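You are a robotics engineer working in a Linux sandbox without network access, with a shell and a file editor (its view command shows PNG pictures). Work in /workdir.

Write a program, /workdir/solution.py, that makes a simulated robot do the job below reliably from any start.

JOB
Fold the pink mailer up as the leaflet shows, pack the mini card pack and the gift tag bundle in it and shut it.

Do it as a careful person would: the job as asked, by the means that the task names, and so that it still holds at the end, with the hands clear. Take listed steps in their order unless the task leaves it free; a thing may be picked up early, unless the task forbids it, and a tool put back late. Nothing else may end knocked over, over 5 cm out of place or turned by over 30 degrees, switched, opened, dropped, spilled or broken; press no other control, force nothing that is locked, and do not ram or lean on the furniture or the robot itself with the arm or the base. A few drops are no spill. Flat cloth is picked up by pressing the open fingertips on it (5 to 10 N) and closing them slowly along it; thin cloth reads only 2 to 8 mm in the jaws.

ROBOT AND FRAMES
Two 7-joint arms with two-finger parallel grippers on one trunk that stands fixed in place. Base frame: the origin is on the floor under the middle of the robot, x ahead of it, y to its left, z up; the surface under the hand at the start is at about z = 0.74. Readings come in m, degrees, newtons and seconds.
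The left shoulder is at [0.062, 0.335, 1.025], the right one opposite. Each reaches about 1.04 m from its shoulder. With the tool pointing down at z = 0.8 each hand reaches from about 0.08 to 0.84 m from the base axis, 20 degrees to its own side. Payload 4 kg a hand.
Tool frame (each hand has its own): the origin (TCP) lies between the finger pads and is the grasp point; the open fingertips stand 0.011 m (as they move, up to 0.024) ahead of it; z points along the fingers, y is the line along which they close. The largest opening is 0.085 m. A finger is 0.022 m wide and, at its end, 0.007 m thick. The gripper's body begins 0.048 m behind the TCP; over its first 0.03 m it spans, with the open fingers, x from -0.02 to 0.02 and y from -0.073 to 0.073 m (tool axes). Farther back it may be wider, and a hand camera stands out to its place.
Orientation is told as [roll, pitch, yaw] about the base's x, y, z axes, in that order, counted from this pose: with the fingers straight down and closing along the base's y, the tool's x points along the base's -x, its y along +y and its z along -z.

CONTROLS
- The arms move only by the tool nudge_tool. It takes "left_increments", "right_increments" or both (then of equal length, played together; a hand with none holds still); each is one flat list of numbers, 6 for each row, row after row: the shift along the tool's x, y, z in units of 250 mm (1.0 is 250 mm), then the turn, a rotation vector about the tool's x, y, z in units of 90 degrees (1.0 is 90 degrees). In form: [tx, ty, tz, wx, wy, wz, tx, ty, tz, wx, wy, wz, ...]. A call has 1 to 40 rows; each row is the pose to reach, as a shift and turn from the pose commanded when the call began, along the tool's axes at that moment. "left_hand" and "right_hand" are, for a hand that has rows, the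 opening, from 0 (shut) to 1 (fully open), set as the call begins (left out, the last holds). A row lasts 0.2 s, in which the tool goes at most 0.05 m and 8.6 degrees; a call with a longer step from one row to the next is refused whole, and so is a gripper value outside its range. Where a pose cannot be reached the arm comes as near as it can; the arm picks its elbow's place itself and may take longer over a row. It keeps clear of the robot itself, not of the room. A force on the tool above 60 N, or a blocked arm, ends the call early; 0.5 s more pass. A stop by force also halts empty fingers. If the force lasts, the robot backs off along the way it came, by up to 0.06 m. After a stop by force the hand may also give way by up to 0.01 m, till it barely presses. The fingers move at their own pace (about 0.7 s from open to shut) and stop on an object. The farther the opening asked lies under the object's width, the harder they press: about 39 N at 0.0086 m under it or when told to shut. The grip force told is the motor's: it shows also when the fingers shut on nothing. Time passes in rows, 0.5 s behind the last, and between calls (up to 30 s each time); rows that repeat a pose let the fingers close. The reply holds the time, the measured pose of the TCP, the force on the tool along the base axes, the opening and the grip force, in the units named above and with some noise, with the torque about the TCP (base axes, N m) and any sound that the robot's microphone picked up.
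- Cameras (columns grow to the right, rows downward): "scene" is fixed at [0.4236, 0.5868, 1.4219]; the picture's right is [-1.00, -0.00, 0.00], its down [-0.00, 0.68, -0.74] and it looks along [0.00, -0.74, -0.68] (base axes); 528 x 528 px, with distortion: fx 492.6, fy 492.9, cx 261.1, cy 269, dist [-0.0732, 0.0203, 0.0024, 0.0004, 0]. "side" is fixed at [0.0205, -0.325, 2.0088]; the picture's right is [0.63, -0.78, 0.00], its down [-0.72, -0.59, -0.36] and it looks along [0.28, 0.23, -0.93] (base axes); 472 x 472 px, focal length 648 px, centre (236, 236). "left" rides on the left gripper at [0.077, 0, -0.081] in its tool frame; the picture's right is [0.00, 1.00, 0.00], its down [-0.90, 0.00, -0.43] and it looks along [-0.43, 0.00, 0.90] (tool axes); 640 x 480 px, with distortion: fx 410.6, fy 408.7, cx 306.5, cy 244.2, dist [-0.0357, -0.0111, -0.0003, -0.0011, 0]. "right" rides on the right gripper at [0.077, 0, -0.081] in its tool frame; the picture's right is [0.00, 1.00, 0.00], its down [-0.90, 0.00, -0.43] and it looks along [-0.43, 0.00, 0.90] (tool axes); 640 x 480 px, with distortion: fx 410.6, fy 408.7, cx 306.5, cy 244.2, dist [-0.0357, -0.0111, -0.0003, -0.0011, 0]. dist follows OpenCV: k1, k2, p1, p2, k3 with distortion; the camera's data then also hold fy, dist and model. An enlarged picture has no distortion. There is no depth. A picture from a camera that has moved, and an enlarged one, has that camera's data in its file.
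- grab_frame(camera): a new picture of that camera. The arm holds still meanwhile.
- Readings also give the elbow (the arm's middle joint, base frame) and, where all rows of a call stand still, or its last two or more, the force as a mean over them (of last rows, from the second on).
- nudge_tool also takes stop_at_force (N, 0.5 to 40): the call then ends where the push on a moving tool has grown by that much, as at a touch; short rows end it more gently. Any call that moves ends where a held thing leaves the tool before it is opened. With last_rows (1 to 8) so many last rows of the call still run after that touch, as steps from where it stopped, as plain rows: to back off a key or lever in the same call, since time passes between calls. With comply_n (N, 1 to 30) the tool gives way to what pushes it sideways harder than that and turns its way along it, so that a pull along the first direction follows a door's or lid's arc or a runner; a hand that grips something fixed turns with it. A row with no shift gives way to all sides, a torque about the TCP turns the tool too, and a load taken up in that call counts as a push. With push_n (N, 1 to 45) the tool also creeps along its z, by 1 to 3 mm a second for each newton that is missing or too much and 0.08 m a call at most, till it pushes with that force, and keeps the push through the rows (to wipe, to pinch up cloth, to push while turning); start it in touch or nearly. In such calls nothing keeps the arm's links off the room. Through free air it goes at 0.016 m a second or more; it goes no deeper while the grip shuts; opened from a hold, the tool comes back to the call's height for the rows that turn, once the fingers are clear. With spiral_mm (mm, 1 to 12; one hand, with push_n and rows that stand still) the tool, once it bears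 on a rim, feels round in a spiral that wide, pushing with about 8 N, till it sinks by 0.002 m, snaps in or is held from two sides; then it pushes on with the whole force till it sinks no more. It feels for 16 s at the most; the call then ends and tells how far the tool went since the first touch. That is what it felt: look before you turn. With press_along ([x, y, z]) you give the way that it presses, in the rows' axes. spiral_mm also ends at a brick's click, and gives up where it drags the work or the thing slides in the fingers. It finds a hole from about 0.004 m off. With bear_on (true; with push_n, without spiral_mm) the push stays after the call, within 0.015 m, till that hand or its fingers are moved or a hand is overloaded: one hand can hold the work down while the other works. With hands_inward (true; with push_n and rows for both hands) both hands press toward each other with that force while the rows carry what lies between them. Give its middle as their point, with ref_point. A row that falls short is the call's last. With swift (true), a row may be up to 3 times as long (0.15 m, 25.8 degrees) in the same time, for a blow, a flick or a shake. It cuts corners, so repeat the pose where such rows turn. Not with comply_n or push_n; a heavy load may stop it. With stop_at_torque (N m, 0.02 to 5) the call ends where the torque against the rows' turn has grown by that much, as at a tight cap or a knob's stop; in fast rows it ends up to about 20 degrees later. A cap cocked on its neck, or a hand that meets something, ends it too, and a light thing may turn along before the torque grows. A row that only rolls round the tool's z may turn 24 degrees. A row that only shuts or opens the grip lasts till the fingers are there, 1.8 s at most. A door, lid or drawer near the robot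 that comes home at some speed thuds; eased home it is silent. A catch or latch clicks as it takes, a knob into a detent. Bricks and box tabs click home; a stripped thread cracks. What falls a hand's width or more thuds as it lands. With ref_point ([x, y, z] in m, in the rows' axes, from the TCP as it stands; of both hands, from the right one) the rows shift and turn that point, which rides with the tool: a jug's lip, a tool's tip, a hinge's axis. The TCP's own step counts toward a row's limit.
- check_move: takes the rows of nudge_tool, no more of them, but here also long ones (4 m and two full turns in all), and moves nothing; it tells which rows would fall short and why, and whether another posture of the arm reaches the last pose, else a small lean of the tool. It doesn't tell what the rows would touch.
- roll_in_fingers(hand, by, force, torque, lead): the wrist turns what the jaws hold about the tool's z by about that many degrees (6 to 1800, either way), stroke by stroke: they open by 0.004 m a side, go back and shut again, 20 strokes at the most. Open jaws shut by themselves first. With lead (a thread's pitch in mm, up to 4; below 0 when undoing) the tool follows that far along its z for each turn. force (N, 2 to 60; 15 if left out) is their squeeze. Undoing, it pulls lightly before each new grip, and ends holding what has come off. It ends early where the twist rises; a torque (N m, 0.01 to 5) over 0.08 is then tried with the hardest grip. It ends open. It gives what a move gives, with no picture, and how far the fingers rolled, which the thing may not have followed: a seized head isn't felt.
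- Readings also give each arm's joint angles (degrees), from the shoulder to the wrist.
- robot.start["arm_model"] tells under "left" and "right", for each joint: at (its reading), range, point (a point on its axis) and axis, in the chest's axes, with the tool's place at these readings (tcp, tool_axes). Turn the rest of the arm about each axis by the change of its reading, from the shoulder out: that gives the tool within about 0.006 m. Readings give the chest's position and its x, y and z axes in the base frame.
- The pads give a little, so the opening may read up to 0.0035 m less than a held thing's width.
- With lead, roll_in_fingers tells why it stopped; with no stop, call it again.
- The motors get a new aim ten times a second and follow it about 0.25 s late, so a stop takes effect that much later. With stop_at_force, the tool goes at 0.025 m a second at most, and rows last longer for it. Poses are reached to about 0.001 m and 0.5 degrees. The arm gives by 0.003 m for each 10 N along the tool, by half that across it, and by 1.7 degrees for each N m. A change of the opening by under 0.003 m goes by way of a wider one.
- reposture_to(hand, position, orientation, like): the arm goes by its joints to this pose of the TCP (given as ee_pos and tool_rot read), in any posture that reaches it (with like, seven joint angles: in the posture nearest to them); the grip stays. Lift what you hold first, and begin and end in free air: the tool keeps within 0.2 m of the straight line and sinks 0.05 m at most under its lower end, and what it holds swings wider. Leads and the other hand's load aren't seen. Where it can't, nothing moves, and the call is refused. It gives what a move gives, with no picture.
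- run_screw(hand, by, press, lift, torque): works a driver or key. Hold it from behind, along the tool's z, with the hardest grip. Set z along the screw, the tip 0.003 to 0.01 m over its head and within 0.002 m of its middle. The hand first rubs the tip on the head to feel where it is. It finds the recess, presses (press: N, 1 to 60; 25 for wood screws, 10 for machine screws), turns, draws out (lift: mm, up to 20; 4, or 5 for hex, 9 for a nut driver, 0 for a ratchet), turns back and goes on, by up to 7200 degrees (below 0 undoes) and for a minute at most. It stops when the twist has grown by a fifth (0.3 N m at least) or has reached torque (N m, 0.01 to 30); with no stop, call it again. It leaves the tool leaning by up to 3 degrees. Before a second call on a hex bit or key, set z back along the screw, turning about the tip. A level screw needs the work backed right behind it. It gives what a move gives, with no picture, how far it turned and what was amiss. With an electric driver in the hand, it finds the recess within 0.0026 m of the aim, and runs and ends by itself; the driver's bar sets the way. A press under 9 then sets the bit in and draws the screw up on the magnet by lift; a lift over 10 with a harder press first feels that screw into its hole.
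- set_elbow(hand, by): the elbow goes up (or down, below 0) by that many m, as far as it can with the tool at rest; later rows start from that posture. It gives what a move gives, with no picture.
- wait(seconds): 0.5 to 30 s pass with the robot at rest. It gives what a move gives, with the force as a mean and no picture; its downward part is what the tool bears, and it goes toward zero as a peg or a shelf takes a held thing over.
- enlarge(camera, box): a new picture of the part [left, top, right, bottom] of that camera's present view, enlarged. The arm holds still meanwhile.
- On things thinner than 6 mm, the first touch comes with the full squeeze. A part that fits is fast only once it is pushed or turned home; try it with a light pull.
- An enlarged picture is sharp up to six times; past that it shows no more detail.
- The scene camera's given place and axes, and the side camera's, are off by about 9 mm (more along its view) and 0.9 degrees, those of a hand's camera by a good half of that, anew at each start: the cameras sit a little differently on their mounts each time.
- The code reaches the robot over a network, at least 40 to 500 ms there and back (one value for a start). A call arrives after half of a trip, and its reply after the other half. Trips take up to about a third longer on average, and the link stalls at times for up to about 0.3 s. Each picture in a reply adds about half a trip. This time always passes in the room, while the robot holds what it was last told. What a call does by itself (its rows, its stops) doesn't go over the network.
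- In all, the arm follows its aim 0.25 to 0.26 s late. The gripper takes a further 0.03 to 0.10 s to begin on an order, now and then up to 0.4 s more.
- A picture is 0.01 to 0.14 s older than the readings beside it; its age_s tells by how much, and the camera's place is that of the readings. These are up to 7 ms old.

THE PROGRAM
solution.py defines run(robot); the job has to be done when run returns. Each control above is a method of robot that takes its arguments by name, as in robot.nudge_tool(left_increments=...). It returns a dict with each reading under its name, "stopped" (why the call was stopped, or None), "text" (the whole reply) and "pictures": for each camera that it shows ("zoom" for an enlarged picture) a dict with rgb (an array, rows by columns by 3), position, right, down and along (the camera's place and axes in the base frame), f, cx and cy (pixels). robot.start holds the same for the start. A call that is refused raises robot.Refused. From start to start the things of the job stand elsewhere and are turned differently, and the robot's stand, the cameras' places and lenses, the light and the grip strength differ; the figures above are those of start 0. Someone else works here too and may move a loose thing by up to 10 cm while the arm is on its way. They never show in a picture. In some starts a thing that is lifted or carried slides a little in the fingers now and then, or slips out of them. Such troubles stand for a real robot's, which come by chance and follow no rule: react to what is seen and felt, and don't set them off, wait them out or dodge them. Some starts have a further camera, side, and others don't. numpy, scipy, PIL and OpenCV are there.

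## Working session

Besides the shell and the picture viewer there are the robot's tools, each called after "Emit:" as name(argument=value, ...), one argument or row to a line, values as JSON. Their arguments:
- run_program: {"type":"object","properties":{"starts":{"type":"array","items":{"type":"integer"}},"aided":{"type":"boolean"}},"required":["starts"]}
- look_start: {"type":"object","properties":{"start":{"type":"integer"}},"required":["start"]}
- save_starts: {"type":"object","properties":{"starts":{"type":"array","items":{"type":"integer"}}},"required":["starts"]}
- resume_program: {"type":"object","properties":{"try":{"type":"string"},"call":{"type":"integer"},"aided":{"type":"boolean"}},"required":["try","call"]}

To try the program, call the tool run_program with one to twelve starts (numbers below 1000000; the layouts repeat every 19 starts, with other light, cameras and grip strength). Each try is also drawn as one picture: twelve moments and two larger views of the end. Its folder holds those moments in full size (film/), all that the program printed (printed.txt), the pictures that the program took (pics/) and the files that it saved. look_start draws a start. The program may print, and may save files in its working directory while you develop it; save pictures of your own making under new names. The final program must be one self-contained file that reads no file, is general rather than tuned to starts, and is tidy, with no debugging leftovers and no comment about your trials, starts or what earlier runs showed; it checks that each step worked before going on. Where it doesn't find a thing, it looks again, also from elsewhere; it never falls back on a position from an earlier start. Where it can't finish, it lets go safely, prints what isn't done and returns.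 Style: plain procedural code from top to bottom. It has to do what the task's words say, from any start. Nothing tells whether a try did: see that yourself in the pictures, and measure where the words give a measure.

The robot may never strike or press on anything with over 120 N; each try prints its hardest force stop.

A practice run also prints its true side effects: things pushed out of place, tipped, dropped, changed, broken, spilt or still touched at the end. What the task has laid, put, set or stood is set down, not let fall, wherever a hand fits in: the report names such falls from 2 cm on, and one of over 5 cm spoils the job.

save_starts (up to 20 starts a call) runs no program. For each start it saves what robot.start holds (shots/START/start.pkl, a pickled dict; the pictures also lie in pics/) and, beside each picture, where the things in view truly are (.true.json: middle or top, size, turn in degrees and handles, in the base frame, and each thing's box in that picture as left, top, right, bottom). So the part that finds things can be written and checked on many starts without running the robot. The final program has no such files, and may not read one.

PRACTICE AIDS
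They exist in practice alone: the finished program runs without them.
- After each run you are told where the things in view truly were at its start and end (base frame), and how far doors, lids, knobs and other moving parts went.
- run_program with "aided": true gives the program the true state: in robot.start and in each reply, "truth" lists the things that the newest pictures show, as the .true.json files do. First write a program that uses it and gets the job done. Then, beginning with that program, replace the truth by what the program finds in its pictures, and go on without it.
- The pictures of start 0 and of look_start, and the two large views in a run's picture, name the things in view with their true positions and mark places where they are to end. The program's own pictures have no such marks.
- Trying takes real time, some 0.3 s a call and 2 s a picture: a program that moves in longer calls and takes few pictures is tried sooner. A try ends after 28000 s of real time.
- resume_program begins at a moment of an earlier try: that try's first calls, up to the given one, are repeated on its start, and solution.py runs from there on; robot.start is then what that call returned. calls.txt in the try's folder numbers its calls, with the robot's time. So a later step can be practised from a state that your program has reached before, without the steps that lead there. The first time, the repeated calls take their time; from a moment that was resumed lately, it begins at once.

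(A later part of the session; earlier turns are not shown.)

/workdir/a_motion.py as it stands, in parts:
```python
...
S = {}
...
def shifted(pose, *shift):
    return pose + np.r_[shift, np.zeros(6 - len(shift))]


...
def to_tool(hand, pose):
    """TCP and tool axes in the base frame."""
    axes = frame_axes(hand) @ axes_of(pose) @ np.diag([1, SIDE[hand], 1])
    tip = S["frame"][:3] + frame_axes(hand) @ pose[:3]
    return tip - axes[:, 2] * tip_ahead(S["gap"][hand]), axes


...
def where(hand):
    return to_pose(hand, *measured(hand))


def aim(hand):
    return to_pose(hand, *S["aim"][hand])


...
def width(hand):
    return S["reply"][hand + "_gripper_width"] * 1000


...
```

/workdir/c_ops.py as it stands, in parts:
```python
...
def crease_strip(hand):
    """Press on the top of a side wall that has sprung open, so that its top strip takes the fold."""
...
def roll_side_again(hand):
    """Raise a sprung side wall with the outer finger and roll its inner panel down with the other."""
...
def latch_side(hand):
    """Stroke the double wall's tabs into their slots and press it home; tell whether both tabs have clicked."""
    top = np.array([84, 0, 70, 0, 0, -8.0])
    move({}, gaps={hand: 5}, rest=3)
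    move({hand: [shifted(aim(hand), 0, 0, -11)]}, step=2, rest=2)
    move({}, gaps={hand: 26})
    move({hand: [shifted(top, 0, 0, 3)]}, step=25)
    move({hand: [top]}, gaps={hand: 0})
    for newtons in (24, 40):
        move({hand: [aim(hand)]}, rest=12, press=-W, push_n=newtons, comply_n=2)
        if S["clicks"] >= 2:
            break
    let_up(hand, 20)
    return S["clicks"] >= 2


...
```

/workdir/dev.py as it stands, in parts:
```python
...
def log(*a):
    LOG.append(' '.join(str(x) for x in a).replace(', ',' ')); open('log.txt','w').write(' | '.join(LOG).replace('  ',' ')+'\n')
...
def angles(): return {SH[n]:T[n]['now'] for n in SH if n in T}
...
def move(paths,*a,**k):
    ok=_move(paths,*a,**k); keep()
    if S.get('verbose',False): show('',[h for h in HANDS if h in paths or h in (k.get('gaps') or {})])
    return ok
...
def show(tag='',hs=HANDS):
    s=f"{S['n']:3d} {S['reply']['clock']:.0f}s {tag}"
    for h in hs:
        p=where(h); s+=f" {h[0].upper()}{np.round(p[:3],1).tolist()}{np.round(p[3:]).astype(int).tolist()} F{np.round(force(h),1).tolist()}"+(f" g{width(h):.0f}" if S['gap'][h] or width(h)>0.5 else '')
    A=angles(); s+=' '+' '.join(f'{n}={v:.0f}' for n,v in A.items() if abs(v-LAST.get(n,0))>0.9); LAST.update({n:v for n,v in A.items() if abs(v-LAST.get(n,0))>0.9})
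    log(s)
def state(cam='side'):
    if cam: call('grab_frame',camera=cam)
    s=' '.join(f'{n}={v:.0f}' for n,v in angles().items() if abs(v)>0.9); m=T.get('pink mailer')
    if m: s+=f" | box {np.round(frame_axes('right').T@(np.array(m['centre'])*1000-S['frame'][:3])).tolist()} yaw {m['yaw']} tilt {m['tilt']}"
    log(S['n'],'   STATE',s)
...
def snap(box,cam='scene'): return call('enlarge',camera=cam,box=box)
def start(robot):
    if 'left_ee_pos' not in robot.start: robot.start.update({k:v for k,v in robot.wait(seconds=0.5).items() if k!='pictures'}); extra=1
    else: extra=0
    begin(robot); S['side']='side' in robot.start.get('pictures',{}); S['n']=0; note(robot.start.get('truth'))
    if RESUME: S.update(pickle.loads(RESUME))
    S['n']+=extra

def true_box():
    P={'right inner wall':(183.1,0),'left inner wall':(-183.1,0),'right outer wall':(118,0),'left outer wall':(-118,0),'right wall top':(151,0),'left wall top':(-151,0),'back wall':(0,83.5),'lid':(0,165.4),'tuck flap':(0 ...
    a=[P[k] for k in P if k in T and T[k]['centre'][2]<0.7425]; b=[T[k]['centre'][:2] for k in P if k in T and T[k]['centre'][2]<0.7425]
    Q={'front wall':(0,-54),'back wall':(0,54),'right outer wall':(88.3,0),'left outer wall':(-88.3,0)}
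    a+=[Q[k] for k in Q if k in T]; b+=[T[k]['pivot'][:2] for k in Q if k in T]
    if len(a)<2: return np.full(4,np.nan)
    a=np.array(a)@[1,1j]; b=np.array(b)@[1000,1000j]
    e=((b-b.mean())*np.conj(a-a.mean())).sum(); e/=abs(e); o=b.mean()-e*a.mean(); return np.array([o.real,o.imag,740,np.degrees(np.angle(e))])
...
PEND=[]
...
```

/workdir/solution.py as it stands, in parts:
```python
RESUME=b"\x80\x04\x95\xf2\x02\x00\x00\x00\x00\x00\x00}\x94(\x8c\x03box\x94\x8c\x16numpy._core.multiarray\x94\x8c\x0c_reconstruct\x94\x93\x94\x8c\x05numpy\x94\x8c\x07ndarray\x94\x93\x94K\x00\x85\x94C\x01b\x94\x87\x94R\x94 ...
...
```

Emit:
resume_program(
  try="082_start310",
  call=186,
  aided=true,
)

```text
start 310: the program ran to its end; ended at 372 s after 9 calls; force stops 0; side effects: card mailer front is still touched; picture: runs/087_start310/film.png
truly, at the start (base frame, m): pink mailer middle [0.567, 0.046, 0.741], turned 148.0 degrees; mini card pack middle [0.531, 0.316, 0.749], turned -36.0 degrees; pink mailer inside top [0.565, 0.042, 0.743], turned 148.0 degrees; gift tag bundle middle [0.65, -0.243, 0.749], turned -145.0 degrees; pink mailer left lid wing middle [0.561, -0.147, 0.741], turned to 0.0 degrees (shut 90.0, open 0.0); pink mailer tuck flap middle [0.437, -0.16, 0.741], turned to -0.0 degrees (shut 90.0, open 0.0); pink mailer lid middle [0.478, -0.094, 0.741], turned to -0.0 degrees (shut 90.0, open 0.0); pink mailer left back ear middle [0.615, -0.082, 0.741], turned to 0.0 degrees (shut 90.0, open 0.0); pink mailer right front ear middle [0.519, 0.173, 0.741], turned to -0.0 degrees (shut 90.0, open 0.0); pink mailer back wall middle [0.522, -0.025, 0.741], turned to -0.0 degrees (shut 90.0, open 0.0); pink mailer right inner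 wall middle [0.413, 0.144, 0.741], turned to 0.0 degrees (shut 90.0, open 0.0); pink mailer right wall top middle [0.44, 0.126, 0.741], turned to 0.0 degrees (shut 90.0, open 0.0); pink mailer right lid wing middle [0.395, -0.042, 0.741], turned to 0.0 degrees (shut 90.0, open 0.0); pink mailer right outer wall middle [0.468, 0.109, 0.741], turned to -0.0 degrees (shut 90.0, open 0.0); pink mailer front wall middle [0.612, 0.116, 0.741], turned to 0.0 degrees (shut 90.0, open 0.0); pink mailer left outer wall middle [0.667, -0.018, 0.741], turned to -0.0 degrees (shut 90.0, open 0.0)
truly, at the end (base frame, m): pink mailer middle [0.465, 0.016, 0.742], turned -91.0 degrees; mini card pack middle [0.525, 0.393, 0.749], turned -35.0 degrees; pink mailer inside top [0.469, 0.016, 0.743], turned -91.0 degrees; gift tag bundle middle [0.638, -0.389, 0.749], turned -145.0 degrees; pink mailer left wall top middle [0.466, 0.102, 0.8], turned to 92.6 degrees (shut 90.0, open 0.0); pink mailer right front ear middle [0.432, -0.069, 0.771], turned to 87.6 degrees (shut 90.0, open 0.0); pink mailer front wall middle [0.409, 0.017, 0.771], turned to 87.2 degrees (shut 90.0, open 0.0); pink mailer left lid wing middle [0.529, 0.114, 0.853], turned to 1.4 degrees (shut 90.0, open 0.0); pink mailer left inner wall middle [0.466, 0.098, 0.771], turned to 86.7 degrees (shut 90.0, open 0.0); pink mailer left outer wall middle [0.466, 0.105, 0.771], turned to 89.5 degrees (shut 90.0, open 0.0); pink mailer left front ear middle [0.434, 0.102, 0.771], turned to 89.4 degrees (shut 90.0, open 0.0); pink mailer left back ear middle [0.499, 0.101, 0.772], turned to 89.4 degrees (shut 90.0, open 0.0); pink mailer right back ear middle [0.496, -0.07, 0.772], turned to 88.0 degrees (shut 90.0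, open 0.0); pink mailer right outer wall middle [0.463, -0.102, 0.742], turned to 0.4 degrees (shut 90.0, open 0.0); pink mailer lid middle [0.528, 0.016, 0.853], turned to 0.6 degrees (shut 90.0, open 0.0); pink mailer back wall middle [0.521, 0.016, 0.771], turned to 85.0 degrees (shut 90.0, open 0.0)
truly, parts that move: pink mailer left lid wing turns from 90 (shut) to 0 (open) degrees: 0 at the start, 0 to 1.4 on the way, 1.4 at the end; pink mailer tuck flap turns from 90 (shut) to 0 (open) degrees: -0 at the start, -0 to -0 on the way, -0 at the end; pink mailer lid turns from 90 (shut) to 0 (open) degrees: -0 at the start, -0 to 0.7 on the way, 0.6 at the end; pink mailer left back ear turns from 90 (shut) to 0 (open) degrees: 0 at the start, 0 to 89.4 on the way, 89.4 at the end; pink mailer right front ear turns from 90 (shut) to 0 (open) degrees: -0 at the start, -0 to 87.6 on the way, 87.6 at the end; pink mailer back wall turns from 90 (shut) to 0 (open) degrees: -0 at the start, -0 to 85 on the way, 85 at the end; pink mailer right inner wall turns from 90 (shut) to 0 (open) degrees: 0 at the start, 0 to 0 on the way, 0 at the end; pink mailer right wall top turns from 90 (shut) to 0 (open) degrees: 0 at the start, 0 to 0.2 on the way, 0.2 at the end
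```

```bash
cd /workdir; cat runs/087*/log.txt | tr '|' '\n'
```

```text
182  STATE F=87 B=85 Lfe=90 Lo=90 Lt=69 Li=111 Lw=1 Rfe=88 Rbe=88 
 box [-0.0 -0.0 2.0] yaw -91.0 tilt 0 
 true [464.9 16.3 740. -90.7] [465.  16. 740. -90.7] 
 182 359s L[85.4 -1.2 21.9][0 0 -8] F[0.6 0.7 3.8] g9 R[38.4 -56.1 36.6][89 25 -3] F[-0.5 -0.0 -1.3] g3 F=87 B=85 Lfe=90 Lo=90 Lt=69 Li=111 Lw=1 Rfe=88 Rbe=88 
   [90.2 69.1 110.9] sum 0.2 clicks 0 grip 42.7 
 183 362s L[85.6 -1.2 21.7][0 0 -8] F[2.4 1.3 2.8] g9 
 184 364s L[85.3 -0.9 20.4][0 0 -8] F[5.4 -4.8 21.5] g10 Lt=79 Li=101 
  ! 185 ['heard: click click'] 
 185 365s L[84.5 -1.3 9.9][0 0 -8] F[0.3 0.5 0.7] g26 Li=100 
 186 366s L[83.8 -0.3 74.9][0 0 -8] F[0.5 0.5 -0.2] g26 
 187 367s L[83.6 0.0 71.0][0 0 -8] F[0.5 0.7 0.0] 
 188 371s L[81.8 0.4 61.8][0 0 -7] F[2.4 -0.4 25.4] Lt=94 Li=87 
 189 372s L[85.0 -1.6 82.4][0 0 -7] F[0.4 -0.3 0.6] Lt=93 
 True 
 190  STATE F=87 B=85 Lfe=89 Lo=90 Lt=93 Li=87 Lw=1 Rfe=88 Rbe=88 
 box [-0.0 -0.0 2.0] yaw -91.0 tilt 0 
   [89.5 92.6 86.7] sum -1.2 clicks 2 grip 34.1 
 lasi.l DONE
```

```bash
cd /workdir && cat > e.py <<'EOF'
def pa(h):
    A=angles(); c=h[0].upper(); log('    ',[A.get(c+k) for k in 'oti'],'sum',round(sum(A.get(c+k,0) for k in 'oti')-270,1),'clicks',S['clicks'],'grip',S['reply'][h+'_finger_force'])
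def run(robot):
    start(robot); S['gap']={'left':0,'right':0}; hand='left'
    state('scene'); log('true',true_box().round(1),S['box'].round(1)); S['verbose']=True; show(); pa(hand)
    crease_strip(hand); roll_side_again(hand)
    log(latch_side(hand)); state('scene'); pa(hand)
    log(*PEND,'DONE')
EOF
./mkr
```

```text
(no output)
```

Emit:
resume_program(
  try="082_start310",
  call=192,
  aided=true,
)

```text
start 310: the program ran to its end; ended at 408 s after 17 calls; force stops 0; side effects: card mailer front is still touched; picture: runs/088_start310/film.png
truly, at the start (base frame, m): pink mailer middle [0.567, 0.046, 0.741], turned 148.0 degrees; mini card pack middle [0.531, 0.316, 0.749], turned -36.0 degrees; pink mailer inside top [0.565, 0.042, 0.743], turned 148.0 degrees; gift tag bundle middle [0.65, -0.243, 0.749], turned -145.0 degrees; pink mailer left lid wing middle [0.561, -0.147, 0.741], turned to 0.0 degrees (shut 90.0, open 0.0); pink mailer tuck flap middle [0.437, -0.16, 0.741], turned to -0.0 degrees (shut 90.0, open 0.0); pink mailer lid middle [0.478, -0.094, 0.741], turned to -0.0 degrees (shut 90.0, open 0.0); pink mailer left back ear middle [0.615, -0.082, 0.741], turned to 0.0 degrees (shut 90.0, open 0.0); pink mailer right front ear middle [0.519, 0.173, 0.741], turned to -0.0 degrees (shut 90.0, open 0.0); pink mailer back wall middle [0.522, -0.025, 0.741], turned to -0.0 degrees (shut 90.0, open 0.0); pink mailer right inner wall middle [0.413, 0.144, 0.741], turned to 0.0 degrees (shut 90.0, open 0.0); pink mailer right wall top middle [0.44, 0.126, 0.741], turned to 0.0 degrees (shut 90.0, open 0.0); pink mailer right lid wing middle [0.395, -0.042, 0.741], turned to 0.0 degrees (shut 90.0, open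 0.0); pink mailer right outer wall middle [0.468, 0.109, 0.741], turned to -0.0 degrees (shut 90.0, open 0.0); pink mailer front wall middle [0.612, 0.116, 0.741], turned to 0.0 degrees (shut 90.0, open 0.0); pink mailer left outer wall middle [0.667, -0.018, 0.741], turned to -0.0 degrees (shut 90.0, open 0.0)
truly, at the end (base frame, m): pink mailer middle [0.465, 0.016, 0.742], turned -91.0 degrees; mini card pack middle [0.525, 0.393, 0.749], turned -35.0 degrees; pink mailer inside top [0.469, 0.016, 0.743], turned -91.0 degrees; gift tag bundle middle [0.638, -0.389, 0.749], turned -145.0 degrees; pink mailer left wall top middle [0.466, 0.102, 0.801], turned to 87.5 degrees (shut 90.0, open 0.0); pink mailer right front ear middle [0.432, -0.069, 0.771], turned to 87.6 degrees (shut 90.0, open 0.0); pink mailer front wall middle [0.409, 0.017, 0.771], turned to 87.3 degrees (shut 90.0, open 0.0); pink mailer left lid wing middle [0.531, 0.114, 0.853], turned to 1.3 degrees (shut 90.0, open 0.0); pink mailer left inner wall middle [0.466, 0.098, 0.772], turned to 91.8 degrees (shut 90.0, open 0.0); pink mailer left outer wall middle [0.466, 0.105, 0.771], turned to 89.5 degrees (shut 90.0, open 0.0); pink mailer left front ear middle [0.434, 0.102, 0.771], turned to 89.4 degrees (shut 90.0, open 0.0); pink mailer left back ear middle [0.499, 0.101, 0.772], turned to 89.4 degrees (shut 90.0, open 0.0); pink mailer right back ear middle [0.497, -0.07, 0.772], turned to 88.0 degrees (shut 90.0, open 0.0); pink mailer right outer wall middle [0.463, -0.102, 0.742], turned to 0.4 degrees (shut 90.0, open 0.0); pink mailer lid middle [0.53, 0.016, 0.852], turned to 0.6 degrees (shut 90.0, open 0.0); pink mailer back wall middle [0.522, 0.016, 0.771], turned to 83.9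 degrees (shut 90.0, open 0.0)
truly, parts that move: pink mailer left lid wing turns from 90 (shut) to 0 (open) degrees: 0 at the start, 0 to 1.4 on the way, 1.3 at the end; pink mailer tuck flap turns from 90 (shut) to 0 (open) degrees: -0 at the start, -0 to -0 on the way, -0 at the end; pink mailer lid turns from 90 (shut) to 0 (open) degrees: -0 at the start, -0 to 0.7 on the way, 0.6 at the end; pink mailer left back ear turns from 90 (shut) to 0 (open) degrees: 0 at the start, 0 to 90 on the way, 89.4 at the end; pink mailer right front ear turns from 90 (shut) to 0 (open) degrees: -0 at the start, -0 to 87.6 on the way, 87.6 at the end; pink mailer back wall turns from 90 (shut) to 0 (open) degrees: -0 at the start, -0 to 85 on the way, 83.9 at the end; pink mailer right inner wall turns from 90 (shut) to 0 (open) degrees: 0 at the start, 0 to 0 on the way, 0 at the end; pink mailer right wall top turns from 90 (shut) to 0 (open) degrees: 0 at the start, 0 to 0.2 on the way, 0.2 at the end
```

```bash
cd /workdir; cat runs/088*/log.txt | tr '|' '\n'; cp rs_311.pkl rs.pkl; cat > e.py <<'EOF'
def pa(h):
    A=angles(); c=h[0].upper(); log('    ',[A.get(c+k) for k in 'oti'],'sum',round(sum(A.get(c+k,0) for k in 'oti')-270,1),'clicks',S['clicks'],'grip',S['reply'][h+'_finger_force'])
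def run(robot):
    start(robot); S['gap']={'left':0,'right':0}; hand='left'
    S['aim'][hand]=to_tool(hand,np.r_[where(hand)[:2],20,where(hand)[3:]])
    state('scene'); log('true',true_box().round(1),S['box'].round(1)); S['verbose']=True; show(); pa(hand)
    log(latch_side(hand)); state('scene'); pa(hand)
    log(*PEND,'DONE')
EOF
./mkr
```

```text
182  STATE F=87 B=85 Lfe=90 Lbe=90 Lo=90 Lt=70 Li=109 Lw=1 Rfe=88 Rbe=88 
 box [-0.0 -0.0 2.0] yaw -91.0 tilt 0 
 true [464.9 16.5 740. -90.7] [465.  16. 740. -90.7] 
 182 371s L[87.1 -4.1 82.3][-1 -1 -3] F[-0.2 0.5 -0.3] R[38.1 -56.0 36.7][89 25 -3] F[-0.9 -0.0 -1.3] g3 F=87 B=85 Lfe=90 Lbe=90 Lo=90 Lt=70 Li=109 Lw=1 Rfe=88 Rbe=88 
   [89.8 69.7 108.7] sum -1.8 clicks 0 grip 34.3 
 183 375s L[131.4 0.1 58.4][90 36 -8] F[0.1 -0.0 0.0] 
 184 376s L[117.6 0.4 40.7][90 36 -8] F[-0.2 0.2 0.2] 
 186 388s L[166.2 -0.3 125.2][0 35 -8] F[-0.8 0.7 -0.2] Lfe=88 Lo=51 Lt=48 Li=63 
 187 390s L[130.1 -2.1 60.0][0 40 -8] F[-0.7 0.8 0.6] g60 B=84 Lbe=87 
 188 391s L[73.0 -1.6 70.7][0 55 -8] F[1.9 0.2 -1.0] g61 Lfe=89 Lbe=89 Lo=89 
 189 392s L[78.1 -1.3 60.8][0 55 -8] F[1.2 -0.2 -0.4] g41 Lo=90 
 190 394s L[84.3 0.2 19.9][0 0 -8] F[-0.5 0.4 1.0] g41 Lo=88 Lt=64 Li=94 
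 191 396s L[85.4 -0.2 19.2][0 0 -8] F[0.7 -1.2 -0.9] g9 Lo=90 Lt=70 Li=110 
 192 399s L[85.3 -0.1 18.9][0 0 -8] F[4.6 -4.2 21.0] g9 
 193 400s L[84.9 -0.0 8.6][0 0 -8] F[-0.1 0.4 1.0] g26 Lt=71 Li=108 
 194 402s L[84.0 -0.4 72.1][0 0 -8] F[-1.0 0.7 -0.7] g26 
 195 403s L[83.9 -0.2 69.5][0 0 -8] F[-0.2 0.3 0.6] 
  ! 196 ['heard: click click'] 
 196 406s L[82.1 0.3 62.3][0 0 -7] F[0.6 0.7 25.1] Lt=88 Li=92 
 197 408s L[85.4 -1.9 83.0][0 0 -7] F[0.4 0.1 -0.1] Lt=88 
 True 
 198  STATE F=87 B=84 Lfe=89 Lbe=89 Lo=90 Lt=88 Li=92 Lw=1 Rfe=88 Rbe=88 
 box [-0.0 -0.0 2.0] yaw -91.0 tilt 0 
   [89.5 87.5 91.8] sum -1.2 clicks 2 grip 32.6 
 crst.l lasi.l DONE
```

Emit:
resume_program(
  try="082_start311",
  call=200,
  aided=true,
)

```text
start 311: the program ran to its end; ended at 382 s after 9 calls; force stops 0; side effects: card mailer front is still touched; picture: runs/089_start311/film.png
truly, at the start (base frame, m): pink mailer middle [0.454, -0.117, 0.741], turned 3.0 degrees; mini card pack middle [0.352, 0.236, 0.749], turned -10.0 degrees; pink mailer inside top [0.453, -0.113, 0.743], turned 3.0 degrees; gift tag bundle middle [0.465, -0.33, 0.749], turned 97.0 degrees; pink mailer right front ear middle [0.566, -0.193, 0.741], turned to -0.0 degrees (shut 90.0, open 0.0); pink mailer front wall middle [0.458, -0.2, 0.741], turned to 0.0 degrees (shut 90.0, open 0.0); pink mailer tuck flap middle [0.441, 0.127, 0.741], turned to -0.0 degrees (shut 90.0, open 0.0); pink mailer lid middle [0.445, 0.049, 0.741], turned to -0.0 degrees (shut 90.0, open 0.0); pink mailer right lid wing middle [0.543, 0.054, 0.741], turned to 0.0 degrees (shut 90.0, open 0.0); pink mailer left lid wing middle [0.346, 0.044, 0.741], turned to 0.0 degrees (shut 90.0, open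 0.0); pink mailer left front ear middle [0.349, -0.204, 0.741], turned to -0.0 degrees (shut 90.0, open 0.0); pink mailer back wall middle [0.449, -0.033, 0.741], turned to -0.0 degrees (shut 90.0, open 0.0); pink mailer right outer wall middle [0.571, -0.11, 0.741], turned to -0.0 degrees (shut 90.0, open 0.0); pink mailer right wall top middle [0.604, -0.109, 0.741], turned to 0.0 degrees (shut 90.0, open 0.0); pink mailer right back ear middle [0.558, -0.029, 0.741], turned to 0.0 degrees (shut 90.0, open 0.0); pink mailer left back ear middle [0.341, -0.04, 0.741], turned to 0.0 degrees (shut 90.0, open 0.0)
truly, at the end (base frame, m): pink mailer middle [0.468, -0.001, 0.742], turned -90.0 degrees; mini card pack middle [0.342, 0.387, 0.749], turned -10.0 degrees; pink mailer inside top [0.472, -0.001, 0.743], turned -90.0 degrees; gift tag bundle middle [0.468, -0.396, 0.749], turned 97.0 degrees; pink mailer left wall top middle [0.468, 0.084, 0.8], turned to 91.8 degrees (shut 90.0, open 0.0); pink mailer right front ear middle [0.437, -0.087, 0.771], turned to 87.5 degrees (shut 90.0, open 0.0); pink mailer front wall middle [0.413, -0.001, 0.771], turned to 87.0 degrees (shut 90.0, open 0.0); pink mailer left lid wing middle [0.531, 0.098, 0.853], turned to 1.4 degrees (shut 90.0, open 0.0); pink mailer left inner wall middle [0.468, 0.081, 0.771], turned to 87.5 degrees (shut 90.0, open 0.0); pink mailer left outer wall middle [0.468, 0.088, 0.771], turned to 89.5 degrees (shut 90.0, open 0.0); pink mailer left front ear middle [0.436, 0.084, 0.771], turned to 89.4 degrees (shut 90.0, open 0.0); pink mailer left back ear middle [0.501, 0.084, 0.772], turned to 89.4 degrees (shut 90.0, open 0.0); pink mailer right back ear middle [0.502, -0.086, 0.772],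 turned to 87.9 degrees (shut 90.0, open 0.0); pink mailer right outer wall middle [0.469, -0.119, 0.742], turned to 0.3 degrees (shut 90.0, open 0.0); pink mailer lid middle [0.532, -0.001, 0.853], turned to 0.8 degrees (shut 90.0, open 0.0); pink mailer back wall middle [0.525, -0.001, 0.771], turned to 84.8 degrees (shut 90.0, open 0.0)
truly, parts that move: pink mailer right front ear turns from 90 (shut) to 0 (open) degrees: -0 at the start, -50.2 to 172 on the way, 87.5 at the end; pink mailer front wall turns from 90 (shut) to 0 (open) degrees: 0 at the start, 0 to 152.4 on the way, 87 at the end; pink mailer tuck flap turns from 90 (shut) to 0 (open) degrees: -0 at the start, -0 to 0.4 on the way, 0.3 at the end; pink mailer lid turns from 90 (shut) to 0 (open) degrees: -0 at the start, -0 to 7.8 on the way, 0.8 at the end; pink mailer right lid wing turns from 90 (shut) to 0 (open) degrees: 0 at the start, 0 to 14.7 on the way, 1.3 at the end; pink mailer left lid wing turns from 90 (shut) to 0 (open) degrees: 0 at the start, 0 to 1.9 on the way, 1.4 at the end; pink mailer left front ear turns from 90 (shut) to 0 (open) degrees: -0 at the start, -50.2 to 172 on the way, 89.4 at the end; pink mailer back wall turns from 90 (shut) to 0 (open) degrees: -0 at the start, -0.2 to 150.2 on the way, 84.8 at the end
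```

```bash
cd /workdir; cat runs/089*/log.txt | tr '|' '\n'
```

```text
196  STATE F=87 B=85 Lfe=90 Lbe=90 Lo=90 Lt=70 Li=110 Lw=1 Rfe=88 Rbe=88 
 box [-1.0 0.0 1.0] yaw -90.0 tilt 0 
 true [468.8 -1. 740. -89.8] [468.5 -1.7 740. -89.7] 
 196 370s L[85.7 1.2 21.5][0 0 -8] F[-0.7 -1.3 3.4] g9 R[40.1 -55.9 36.0][89 25 -3] F[0.5 0.2 -0.4] g3 F=87 B=85 Lfe=90 Lbe=90 Lo=90 Lt=70 Li=110 Lw=1 Rfe=88 Rbe=88 
   [89.9 70.3 109.8] sum 0.0 clicks 0 grip 22.7 
 197 372s L[85.8 1.1 21.3][0 0 -8] F[1.8 0.5 1.8] g9 
  ! 198 ['heard: click click'] 
 198 374s L[85.5 1.7 15.6][0 0 -8] F[3.8 -1.8 13.9] g10 Lt=80 Li=100 
 199 375s L[85.4 0.9 8.7][0 0 -8] F[-0.7 -0.3 0.3] g26 
 200 377s L[83.5 0.6 73.3][0 0 -8] F[-0.2 0.6 0.5] g26 
 201 378s L[83.5 0.5 69.9][0 0 -8] F[0.4 0.1 0.1] 
 202 381s L[81.8 0.6 62.0][0 -1 -7] F[2.0 -1.2 24.6] Lt=93 Li=88 
 203 382s L[85.8 -2.0 81.8][0 -1 -6] F[-0.1 0.2 -0.5] Lt=92 
 True 
 204  STATE F=87 B=85 Lfe=89 Lbe=89 Lo=90 Lt=92 Li=88 Lw=1 Rfe=88 Rbe=88 
 box [-1.0 -1.0 2.0] yaw -90.0 tilt 0 
   [89.5 91.8 87.5] sum -1.2 clicks 2 grip 18.9 
 lasi.l DONE
```

```bash
cd /workdir && python3 - <<'EOF'
s=open('/workdir/c_ops.py').read()
old='''    move({}, gaps={hand: 5}, rest=3)
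    move({hand: [shifted(aim(hand), 0, 0, -11)]}, step=2, rest=2)
    move({}, gaps={hand: 26})
'''
new='''    move({}, gaps={hand: 5.5}, rest=3)
    move({hand: [shifted(aim(hand), 0, 0, -15)]}, step=2, rest=2)
    move({hand: [shifted(aim(hand), 0, 0, 5)]}, gaps={hand: 26}, rest=1)
'''
assert old in s
open('/workdir/c_ops.py','w').write(s.replace(old,new))
EOF
cp rs_310.pkl rs.pkl; cat > e.py <<'EOF'
def pa(h):
    A=angles(); c=h[0].upper(); log('    ',[A.get(c+k) for k in 'oti'],'sum',round(sum(A.get(c+k,0) for k in 'oti')-270,1),'clicks',S['clicks'],'grip',S['reply'][h+'_finger_force'])
def run(robot):
    start(robot); S['gap']={'left':0,'right':0}; hand='left'
    state('scene'); log('true',true_box().round(1),S['box'].round(1)); S['verbose']=True; show(); pa(hand)
    crease_strip(hand); roll_side_again(hand)
    log(latch_side(hand)); state('scene'); pa(hand)
    log(*PEND,'DONE')
EOF
./mkr
```

```text
(no output)
```

Emit:
resume_program(
  try="082_start310",
  call=192,
  aided=true,
)

```text
start 310: the program ran to its end; ended at 408 s after 17 calls; force stops 0; side effects: card mailer front is still touched; picture: runs/090_start310/film.png
truly, at the start (base frame, m): pink mailer middle [0.567, 0.046, 0.741], turned 148.0 degrees; mini card pack middle [0.531, 0.316, 0.749], turned -36.0 degrees; pink mailer inside top [0.565, 0.042, 0.743], turned 148.0 degrees; gift tag bundle middle [0.65, -0.243, 0.749], turned -145.0 degrees; pink mailer left lid wing middle [0.561, -0.147, 0.741], turned to 0.0 degrees (shut 90.0, open 0.0); pink mailer tuck flap middle [0.437, -0.16, 0.741], turned to -0.0 degrees (shut 90.0, open 0.0); pink mailer lid middle [0.478, -0.094, 0.741], turned to -0.0 degrees (shut 90.0, open 0.0); pink mailer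 left back ear middle [0.615, -0.082, 0.741], turned to 0.0 degrees (shut 90.0, open 0.0); pink mailer right front ear middle [0.519, 0.173, 0.741], turned to -0.0 degrees (shut 90.0, open 0.0); pink mailer back wall middle [0.522, -0.025, 0.741], turned to -0.0 degrees (shut 90.0, open 0.0); pink mailer right inner wall middle [0.413, 0.144, 0.741], turned to 0.0 degrees (shut 90.0, open 0.0); pink mailer right wall top middle [0.44, 0.126, 0.741], turned to 0.0 degrees (shut 90.0, open 0.0); pink mailer right lid wing middle [0.395, -0.042, 0.741], turned to 0.0 degrees (shut 90.0, open 0.0); pink mailer right outer wall middle [0.468, 0.109, 0.741], turned to -0.0 degrees (shut 90.0, open 0.0); pink mailer front wall middle [0.612, 0.116, 0.741], turned to 0.0 degrees (shut 90.0, open 0.0); pink mailer left outer wall middle [0.667, -0.018, 0.741], turned to -0.0 degrees (shut 90.0, open 0.0)
truly, at the end (base frame, m): pink mailer middle [0.465, 0.016, 0.742], turned -91.0 degrees; mini card pack middle [0.525, 0.393, 0.749], turned -35.0 degrees; pink mailer inside top [0.469, 0.016, 0.743], turned -91.0 degrees; gift tag bundle middle [0.638, -0.389, 0.749], turned -145.0 degrees; pink mailer left wall top middle [0.466, 0.102, 0.801], turned to 87.8 degrees (shut 90.0, open 0.0); pink mailer right front ear middle [0.432, -0.069, 0.771], turned to 87.6 degrees (shut 90.0, open 0.0); pink mailer front wall middle [0.409, 0.017, 0.771], turned to 87.3 degrees (shut 90.0, open 0.0); pink mailer left lid wing middle [0.531, 0.114, 0.853], turned to 1.3 degrees (shut 90.0, open 0.0); pink mailer left inner wall middle [0.466, 0.098, 0.772], turned to 91.5 degrees (shut 90.0, open 0.0); pink mailer left outer wall middle [0.466, 0.105, 0.771], turned to 89.5 degrees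 (shut 90.0, open 0.0); pink mailer left front ear middle [0.434, 0.102, 0.771], turned to 89.4 degrees (shut 90.0, open 0.0); pink mailer left back ear middle [0.499, 0.101, 0.772], turned to 89.4 degrees (shut 90.0, open 0.0); pink mailer right back ear middle [0.497, -0.07, 0.772], turned to 88.0 degrees (shut 90.0, open 0.0); pink mailer right outer wall middle [0.463, -0.102, 0.742], turned to 0.4 degrees (shut 90.0, open 0.0); pink mailer lid middle [0.53, 0.016, 0.852], turned to 0.6 degrees (shut 90.0, open 0.0); pink mailer back wall middle [0.522, 0.016, 0.771], turned to 84.2 degrees (shut 90.0, open 0.0)
truly, parts that move: pink mailer left lid wing turns from 90 (shut) to 0 (open) degrees: 0 at the start, 0 to 1.4 on the way, 1.3 at the end; pink mailer tuck flap turns from 90 (shut) to 0 (open) degrees: -0 at the start, -0 to -0 on the way, -0 at the end; pink mailer lid turns from 90 (shut) to 0 (open) degrees: -0 at the start, -0 to 0.7 on the way, 0.6 at the end; pink mailer left back ear turns from 90 (shut) to 0 (open) degrees: 0 at the start, 0 to 90.1 on the way, 89.4 at the end; pink mailer right front ear turns from 90 (shut) to 0 (open) degrees: -0 at the start, -0 to 87.6 on the way, 87.6 at the end; pink mailer back wall turns from 90 (shut) to 0 (open) degrees: -0 at the start, -0 to 85 on the way, 84.2 at the end; pink mailer right inner wall turns from 90 (shut) to 0 (open) degrees: 0 at the start, 0 to 0 on the way, 0 at the end; pink mailer right wall top turns from 90 (shut) to 0 (open) degrees: 0 at the start, 0 to 0.2 on the way, 0.2 at the end
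```

```bash
cd /workdir; cat runs/090*/log.txt | tr '|' '\n'; ./mkfinal; cp solution.py old/final_v3.py; python3 -m py_compile solution.py; diff old/final_v2.py solution.py
```

```text
182  STATE F=87 B=85 Lfe=90 Lbe=90 Lo=90 Lt=70 Li=109 Lw=1 Rfe=88 Rbe=88 
 box [-0.0 -0.0 2.0] yaw -91.0 tilt 0 
 true [464.9 16.5 740. -90.7] [465.  16. 740. -90.7] 
 182 371s L[87.1 -4.1 82.3][-1 -1 -3] F[-0.2 0.5 -0.3] R[38.1 -56.0 36.7][89 25 -3] F[-0.9 -0.0 -1.3] g3 F=87 B=85 Lfe=90 Lbe=90 Lo=90 Lt=70 Li=109 Lw=1 Rfe=88 Rbe=88 
   [89.8 69.7 108.7] sum -1.8 clicks 0 grip 34.3 
 183 375s L[131.4 0.1 58.4][90 36 -8] F[0.1 -0.0 0.0] 
 184 376s L[117.7 0.4 40.3][90 36 -8] F[-0.2 0.1 0.2] 
 186 388s L[165.5 0.2 125.4][0 35 -8] F[0.8 -0.7 0.2] Lfe=88 Lo=51 Lt=48 Li=63 
 187 389s L[130.3 -1.2 59.8][0 40 -8] F[-0.4 -1.0 -0.3] g60 Lbe=87 
 188 391s L[73.6 -1.6 70.7][0 55 -8] F[1.0 -0.0 -0.3] g61 Lfe=89 Lbe=89 Lo=88 
 189 392s L[77.9 -1.6 61.2][0 55 -8] F[2.3 -0.8 0.5] g41 Lo=90 
 190 394s L[84.8 0.4 20.3][0 0 -8] F[-0.6 -0.2 0.8] g41 Lo=88 Lt=63 Li=94 
 191 396s L[85.1 -0.5 19.1][0 0 -8] F[1.4 0.3 -0.1] g9 Lo=90 Lt=70 Li=110 
 192 399s L[84.9 -0.4 18.7][0 0 -8] F[6.8 -5.5 29.3] g9 Lt=71 Li=109 
 193 400s L[85.4 -0.2 9.6][0 0 -8] F[-0.9 0.5 0.9] g26 Lt=72 Li=107 
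 194 401s L[84.1 -0.4 72.5][0 0 -8] F[0.8 -0.0 -0.4] g26 
 195 403s L[84.4 -0.3 69.5][0 0 -8] F[-0.4 -0.1 -0.4] 
  ! 196 ['heard: click click'] 
 196 406s L[82.7 0.2 62.2][0 0 -7] F[0.2 -0.8 23.3] Lbe=90 Lt=89 Li=92 
 197 407s L[85.6 -2.8 81.9][0 0 -7] F[-0.1 -0.3 0.9] Lt=88 
 True 
 198  STATE F=87 B=84 Lfe=89 Lbe=89 Lo=90 Lt=88 Li=92 Lw=1 Rfe=88 Rbe=88 
 box [-0.0 -0.0 2.0] yaw -91.0 tilt 0 
   [89.5 87.8 91.5] sum -1.2 clicks 2 grip 32.6 
 crst.l lasi.l DONE
1387 solution.py
954c954
<     """Squeeze the double wall and press it down; tell whether both its tabs have clicked into the floor."""
---
>     """Stroke the double wall's tabs into their slots and press it home; tell whether both tabs have clicked."""
956,957c956,958
<     move({}, gaps={hand: 0}, rest=1)
<     move({}, gaps={hand: 26})
---
>     move({}, gaps={hand: 5.5}, rest=3)
>     move({hand: [shifted(aim(hand), 0, 0, -15)]}, step=2, rest=2)
>     move({hand: [shifted(aim(hand), 0, 0, 5)]}, gaps={hand: 26}, rest=1)
961,962c962,964
<         if S["clicks"] < 2:
<             move({hand: [aim(hand)]}, rest=12, press=-W, push_n=newtons, comply_n=2)
---
>         move({hand: [aim(hand)]}, rest=12, press=-W, push_n=newtons, comply_n=2)
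>         if S["clicks"] >= 2:
>             break
```

```bash
cd /workdir && tail -18 runs/090_start310/calls.txt; cat > e.py <<'EOF'
def pa(h):
    A=angles(); c=h[0].upper(); log('    ',[A.get(c+k) for k in 'oti'],'sum',round(sum(A.get(c+k,0) for k in 'oti')-270,1),'clicks',S['clicks'],'grip',S['reply'][h+'_finger_force'],'w',width(h))
def run(robot):
    start(robot); S['gap']={'left':0,'right':0}; hand='left'
    state('scene'); crease_strip(hand); roll_side_again(hand);  S['verbose']=True
    move({}, gaps={hand: 5.5}, rest=3); pa(hand); a=aim(hand)
    for d in (5,10,15,18,21):
        move({hand: [shifted(a, 0, 0, -d)]}, step=2, rest=2); pa(hand)
    snap([200,200,330,330])
    move({hand: [shifted(a, 0, 0, -10)]}, gaps={hand: 26}, rest=1); pa(hand)
    log(*PEND,'DONE')
EOF
./mkr
```

```text
192 371.3 s nudge_tool
193 371.4 s grab_frame
194 375.0 s nudge_tool
195 376.4 s nudge_tool
196 385.1 s wait
197 388.4 s nudge_tool
198 389.4 s nudge_tool
199 391.1 s nudge_tool
200 392.0 s nudge_tool
201 394.5 s nudge_tool
202 396.4 s nudge_tool
203 399.1 s nudge_tool
204 400.2 s nudge_tool
205 401.4 s nudge_tool
206 402.8 s nudge_tool
207 406.1 s nudge_tool
208 407.4 s nudge_tool
209 407.6 s grab_frame
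```

Emit:
resume_program(
  try="082_start310",
  call=192,
  aided=true,
)

```text
start 310: the program ran to its end; ended at 406 s after 17 calls; force stops 0; side effects: card mailer front is still touched; picture: runs/091_start310/film.png
truly, at the start (base frame, m): pink mailer middle [0.567, 0.046, 0.741], turned 148.0 degrees; mini card pack middle [0.531, 0.316, 0.749], turned -36.0 degrees; pink mailer inside top [0.565, 0.042, 0.743], turned 148.0 degrees; gift tag bundle middle [0.65, -0.243, 0.749], turned -145.0 degrees; pink mailer left lid wing middle [0.561, -0.147, 0.741], turned to 0.0 degrees (shut 90.0, open 0.0); pink mailer tuck flap middle [0.437, -0.16, 0.741], turned to -0.0 degrees (shut 90.0, open 0.0); pink mailer lid middle [0.478, -0.094, 0.741], turned to -0.0 degrees (shut 90.0, open 0.0); pink mailer left back ear middle [0.615, -0.082, 0.741], turned to 0.0 degrees (shut 90.0, open 0.0); pink mailer right front ear middle [0.519, 0.173, 0.741], turned to -0.0 degrees (shut 90.0, open 0.0); pink mailer back wall middle [0.522, -0.025, 0.741], turned to -0.0 degrees (shut 90.0, open 0.0); pink mailer right inner wall middle [0.413, 0.144, 0.741], turned to 0.0 degrees (shut 90.0, open 0.0); pink mailer right wall top middle [0.44, 0.126, 0.741], turned to 0.0 degrees (shut 90.0, open 0.0); pink mailer right lid wing middle [0.395, -0.042, 0.741], turned to 0.0 degrees (shut 90.0, open 0.0); pink mailer right outer wall middle [0.468, 0.109, 0.741], turned to -0.0 degrees (shut 90.0, open 0.0); pink mailer front wall middle [0.612, 0.116, 0.741], turned to 0.0 degrees (shut 90.0, open 0.0); pink mailer left outer wall middle [0.667, -0.018, 0.741], turned to -0.0 degrees (shut 90.0, open 0.0)
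truly, at the end (base frame, m): pink mailer middle [0.465, 0.017, 0.741], turned -91.0 degrees; mini card pack middle [0.525, 0.393, 0.749], turned -35.0 degrees; pink mailer inside top [0.469, 0.017, 0.743], turned -91.0 degrees; gift tag bundle middle [0.638, -0.389, 0.749], turned -145.0 degrees; pink mailer left inner wall middle [0.466, 0.098, 0.773], turned to 99.3 degrees (shut 90.0, open 0.0); pink mailer left outer wall middle [0.466, 0.105, 0.771], turned to 89.6 degrees (shut 90.0, open 0.0); pink mailer left wall top middle [0.466, 0.102, 0.801], turned to 79.9 degrees (shut 90.0, open 0.0); pink mailer left front ear middle [0.434, 0.102, 0.771], turned to 89.5 degrees (shut 90.0, open 0.0); pink mailer left back ear middle [0.499, 0.101, 0.772], turned to 89.4 degrees (shut 90.0, open 0.0); pink mailer right front ear middle [0.432, -0.069, 0.771], turned to 87.6 degrees (shut 90.0, open 0.0); pink mailer front wall middle [0.409, 0.017, 0.771], turned to 87.4 degrees (shut 90.0, open 0.0); pink mailer right back ear middle [0.497, -0.07, 0.772], turned to 88.0 degrees (shut 90.0, open 0.0); pink mailer back wall middle [0.522, 0.016, 0.771], turned to 83.6 degrees (shut 90.0, open 0.0); pink mailer right outer wall middle [0.463, -0.101, 0.742], turned to 0.3 degrees (shut 90.0, open 0.0); pink mailer left lid wing middle [0.531, 0.114, 0.853], turned to 1.3 degrees (shut 90.0, open 0.0); pink mailer right wall top middle [0.462, -0.134, 0.742], turned to 0.2 degrees (shut 90.0, open 0.0)
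truly, parts that move: pink mailer left lid wing turns from 90 (shut) to 0 (open) degrees: 0 at the start, 0 to 1.4 on the way, 1.3 at the end; pink mailer tuck flap turns from 90 (shut) to 0 (open) degrees: -0 at the start, -0 to -0 on the way, -0 at the end; pink mailer lid turns from 90 (shut) to 0 (open) degrees: -0 at the start, -0 to 0.7 on the way, 0.6 at the end; pink mailer left back ear turns from 90 (shut) to 0 (open) degrees: 0 at the start, 0 to 89.8 on the way, 89.4 at the end; pink mailer right front ear turns from 90 (shut) to 0 (open) degrees: -0 at the start, -0 to 87.6 on the way, 87.6 at the end; pink mailer back wall turns from 90 (shut) to 0 (open) degrees: -0 at the start, -0 to 85 on the way, 83.6 at the end; pink mailer right inner wall turns from 90 (shut) to 0 (open) degrees: 0 at the start, 0 to 0 on the way, 0 at the end; pink mailer right wall top turns from 90 (shut) to 0 (open) degrees: 0 at the start, 0 to 0.2 on the way, 0.2 at the end
```

```bash
cd /workdir; cat runs/091*/log.txt | tr '|' '\n'; ./mkfinal
```

```text
182  STATE F=87 B=85 Lfe=90 Lbe=90 Lo=90 Lt=70 Li=109 Lw=1 Rfe=88 Rbe=88 
 box [-0.0 -0.0 2.0] yaw -91.0 tilt 0 
 191 396s L[85.6 -0.4 19.3][0 0 -8] F[0.3 0.2 0.0] g9 F=88 B=84 Lfe=90 Lbe=90 Lo=90 Lt=70 Li=110 Lw=1 Rfe=88 Rbe=88 
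   [90.0 70.0 110.1] sum 0.1 clicks 0 grip 29.2 w 8.9 
 192 398s L[85.3 0.3 18.9][0 0 -7] F[1.9 -0.7 8.3] g9 
   [90.0 70.1 110.0] sum 0.1 clicks 0 grip 28.9 w 8.9 
 193 400s L[85.2 0.3 18.8][0 0 -8] F[4.1 -2.7 19.0] g9 
   [90.0 70.3 109.8] sum 0.1 clicks 0 grip 29.0 w 8.9 
 194 402s L[85.1 0.5 18.5][0 0 -8] F[5.6 -6.3 28.7] g9 Lt=72 Li=109 
   [90.2 71.5 108.6] sum 0.3 clicks 0 grip 29.8 w 8.9 
  ! 195 ['heard: click click'] 
 195 403s L[84.8 0.4 17.6][0 0 -8] F[4.8 -4.5 33.4] g9 Lt=80 Li=101 
   [90.2 79.7 100.7] sum 0.6 clicks 2 grip 29.7 w 8.9 
 196 404s L[84.9 0.9 16.5][0 0 -9] F[6.2 -6.4 36.4] g10 
   [90.3 80.3 100.1] sum 0.7 clicks 2 grip 29.7 w 9.6 
 198 406s L[85.2 -0.7 9.6][0 0 -8] F[0.4 -0.1 0.3] g26 Li=99 
   [89.6 79.9 99.3] sum -1.2 clicks 2 grip 0.0 w 26.3 
 crst.l DONE
1387 solution.py
```

```bash
cd /workdir && python3 - <<'EOF'
s=open('/workdir/c_ops.py').read()
old='''    move({}, gaps={hand: 5.5}, rest=3)
'''
new='''    move({}, gaps={hand: 0}, rest=1)
    move({}, gaps={hand: 5.5}, rest=2)
'''
assert old in s
open('/workdir/c_ops.py','w').write(s.replace(old,new))
EOF
cat > e.py <<'EOF'
def pa(h):
    A=angles(); c=h[0].upper(); log('    ',[A.get(c+k) for k in 'oti'],'sum',round(sum(A.get(c+k,0) for k in 'oti')-270,1),'clicks',S['clicks'],'grip',S['reply'][h+'_finger_force'],'w',width(h))
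_m2=move
def move(*a,**k):
    r=_m2(*a,**k)
    if S.get('verbose'): pa('left')
    return r
def run(robot):
    start(robot); S['gap']={'left':0,'right':0}; hand='left'
    state('scene'); crease_strip(hand); roll_side_again(hand);  S['verbose']=True
    log(latch_side(hand))
    log(*PEND,'DONE')
EOF
./mkr
```

```text
(no output)
```

Emit:
resume_program(
  try="082_start310",
  call=192,
  aided=true,
)

```text
start 310: the program ran to its end; ended at 409 s after 17 calls; force stops 0; side effects: card mailer front is still touched; picture: runs/092_start310/film.png
truly, at the start (base frame, m): pink mailer middle [0.567, 0.046, 0.741], turned 148.0 degrees; mini card pack middle [0.531, 0.316, 0.749], turned -36.0 degrees; pink mailer inside top [0.565, 0.042, 0.743], turned 148.0 degrees; gift tag bundle middle [0.65, -0.243, 0.749], turned -145.0 degrees; pink mailer left lid wing middle [0.561, -0.147, 0.741], turned to 0.0 degrees (shut 90.0, open 0.0); pink mailer tuck flap middle [0.437, -0.16, 0.741], turned to -0.0 degrees (shut 90.0, open 0.0); pink mailer lid middle [0.478, -0.094, 0.741], turned to -0.0 degrees (shut 90.0, open 0.0); pink mailer left back ear middle [0.615, -0.082, 0.741], turned to 0.0 degrees (shut 90.0, open 0.0); pink mailer right front ear middle [0.519, 0.173, 0.741], turned to -0.0 degrees (shut 90.0, open 0.0); pink mailer back wall middle [0.522, -0.025, 0.741], turned to -0.0 degrees (shut 90.0, open 0.0); pink mailer right inner wall middle [0.413, 0.144, 0.741], turned to 0.0 degrees (shut 90.0, open 0.0); pink mailer right wall top middle [0.44, 0.126, 0.741], turned to 0.0 degrees (shut 90.0, open 0.0); pink mailer right lid wing middle [0.395, -0.042, 0.741], turned to 0.0 degrees (shut 90.0, open 0.0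); pink mailer right outer wall middle [0.468, 0.109, 0.741], turned to -0.0 degrees (shut 90.0, open 0.0); pink mailer front wall middle [0.612, 0.116, 0.741], turned to 0.0 degrees (shut 90.0, open 0.0); pink mailer left outer wall middle [0.667, -0.018, 0.741], turned to -0.0 degrees (shut 90.0, open 0.0)
truly, at the end (base frame, m): pink mailer middle [0.465, 0.016, 0.742], turned -91.0 degrees; mini card pack middle [0.525, 0.393, 0.749], turned -35.0 degrees; pink mailer inside top [0.469, 0.016, 0.743], turned -91.0 degrees; gift tag bundle middle [0.638, -0.389, 0.749], turned -145.0 degrees; pink mailer left wall top middle [0.466, 0.102, 0.801], turned to 89.6 degrees (shut 90.0, open 0.0); pink mailer right front ear middle [0.432, -0.069, 0.771], turned to 87.6 degrees (shut 90.0, open 0.0); pink mailer front wall middle [0.409, 0.017, 0.771], turned to 87.3 degrees (shut 90.0, open 0.0); pink mailer left lid wing middle [0.53, 0.114, 0.853], turned to 1.3 degrees (shut 90.0, open 0.0); pink mailer left inner wall middle [0.466, 0.098, 0.772], turned to 89.7 degrees (shut 90.0, open 0.0); pink mailer left outer wall middle [0.466, 0.105, 0.771], turned to 89.5 degrees (shut 90.0, open 0.0); pink mailer left front ear middle [0.434, 0.102, 0.771], turned to 89.4 degrees (shut 90.0, open 0.0); pink mailer left back ear middle [0.499, 0.101, 0.772], turned to 89.4 degrees (shut 90.0, open 0.0); pink mailer right back ear middle [0.497, -0.07, 0.772], turned to 88.0 degrees (shut 90.0, open 0.0); pink mailer right outer wall middle [0.463, -0.102, 0.742], turned to 0.4 degrees (shut 90.0, open 0.0); pink mailer lid middle [0.529, 0.015, 0.853], turned to 0.6 degrees (shut 90.0, open 0.0); pink mailer back wall middle [0.522, 0.016, 0.771], turned to 84.3 degrees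 (shut 90.0, open 0.0)
truly, parts that move: pink mailer left lid wing turns from 90 (shut) to 0 (open) degrees: 0 at the start, 0 to 1.4 on the way, 1.3 at the end; pink mailer tuck flap turns from 90 (shut) to 0 (open) degrees: -0 at the start, -0 to -0 on the way, -0 at the end; pink mailer lid turns from 90 (shut) to 0 (open) degrees: -0 at the start, -0 to 0.7 on the way, 0.6 at the end; pink mailer left back ear turns from 90 (shut) to 0 (open) degrees: 0 at the start, 0 to 90 on the way, 89.4 at the end; pink mailer right front ear turns from 90 (shut) to 0 (open) degrees: -0 at the start, -0 to 87.6 on the way, 87.6 at the end; pink mailer back wall turns from 90 (shut) to 0 (open) degrees: -0 at the start, -0 to 85 on the way, 84.3 at the end; pink mailer right inner wall turns from 90 (shut) to 0 (open) degrees: 0 at the start, 0 to 0 on the way, 0 at the end; pink mailer right wall top turns from 90 (shut) to 0 (open) degrees: 0 at the start, 0 to 0.2 on the way, 0.2 at the end
```

```bash
cd /workdir; cat runs/092*/log.txt | tr '|' '\n'; ./mkfinal
```

```text
182  STATE F=87 B=85 Lfe=90 Lbe=90 Lo=90 Lt=70 Li=109 Lw=1 Rfe=88 Rbe=88 
 box [-0.0 -0.0 2.0] yaw -91.0 tilt 0 
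 191 396s L[85.2 0.2 19.3][0 0 -8] F[0.2 -0.8 -0.1] g9 F=88 B=84 Lfe=90 Lbe=90 Lo=90 Lt=70 Li=110 Lw=1 Rfe=88 Rbe=88 
   [90.0 69.6 110.5] sum 0.1 clicks 0 grip 42.1 w 9.0 
 192 398s L[85.3 0.3 19.6][0 0 -8] F[0.8 -0.2 0.6] g9 
   [90.0 69.6 110.4] sum 0.0 clicks 0 grip 15.0 w 9.0 
  ! 193 ['heard: click click'] 
 193 400s L[84.7 0.9 14.8][0 0 -8] F[3.3 -2.1 20.0] g9 Lt=80 Li=100 
   [90.1 79.9 100.5] sum 0.5 clicks 2 grip 15.7 w 9.0 
 194 401s L[84.5 -0.2 9.4][0 0 -8] F[-0.0 -0.2 -0.1] g26 
   [89.6 79.5 99.7] sum -1.2 clicks 2 grip 0.1 w 25.6 
 195 403s L[84.7 -0.2 72.2][0 0 -8] F[-0.4 0.0 -0.7] g26 
   [89.6 79.5 99.7] sum -1.2 clicks 2 grip 0.0 w 25.6 
 196 404s L[83.9 -0.2 69.5][0 0 -8] F[1.0 0.2 -0.3] 
   [89.6 79.5 99.7] sum -1.2 clicks 2 grip 34.7 w 0.2 
 197 407s L[82.3 0.2 62.2][0 0 -7] F[0.4 -1.3 25.8] Lt=91 Li=90 
   [90.4 90.7 89.7] sum 0.8 clicks 2 grip 33.2 w 0.2 
 198 409s L[84.9 -2.3 83.1][0 0 -7] F[-0.6 -0.7 0.6] Lt=90 
   [89.5 89.6 89.7] sum -1.2 clicks 2 grip 34.3 w 0.2 
 True 
 crst.l lasi.l DONE
1388 solution.py
```

```bash
cd /workdir && ./mkfinal && cp solution.py old/final_v3.py && mkdir -p old/v5 && cp [a-d]_*.py old/v5/ && grep -c "RESUME\|pickle\|open(" solution.py
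```

```text
1388 solution.py
0
```

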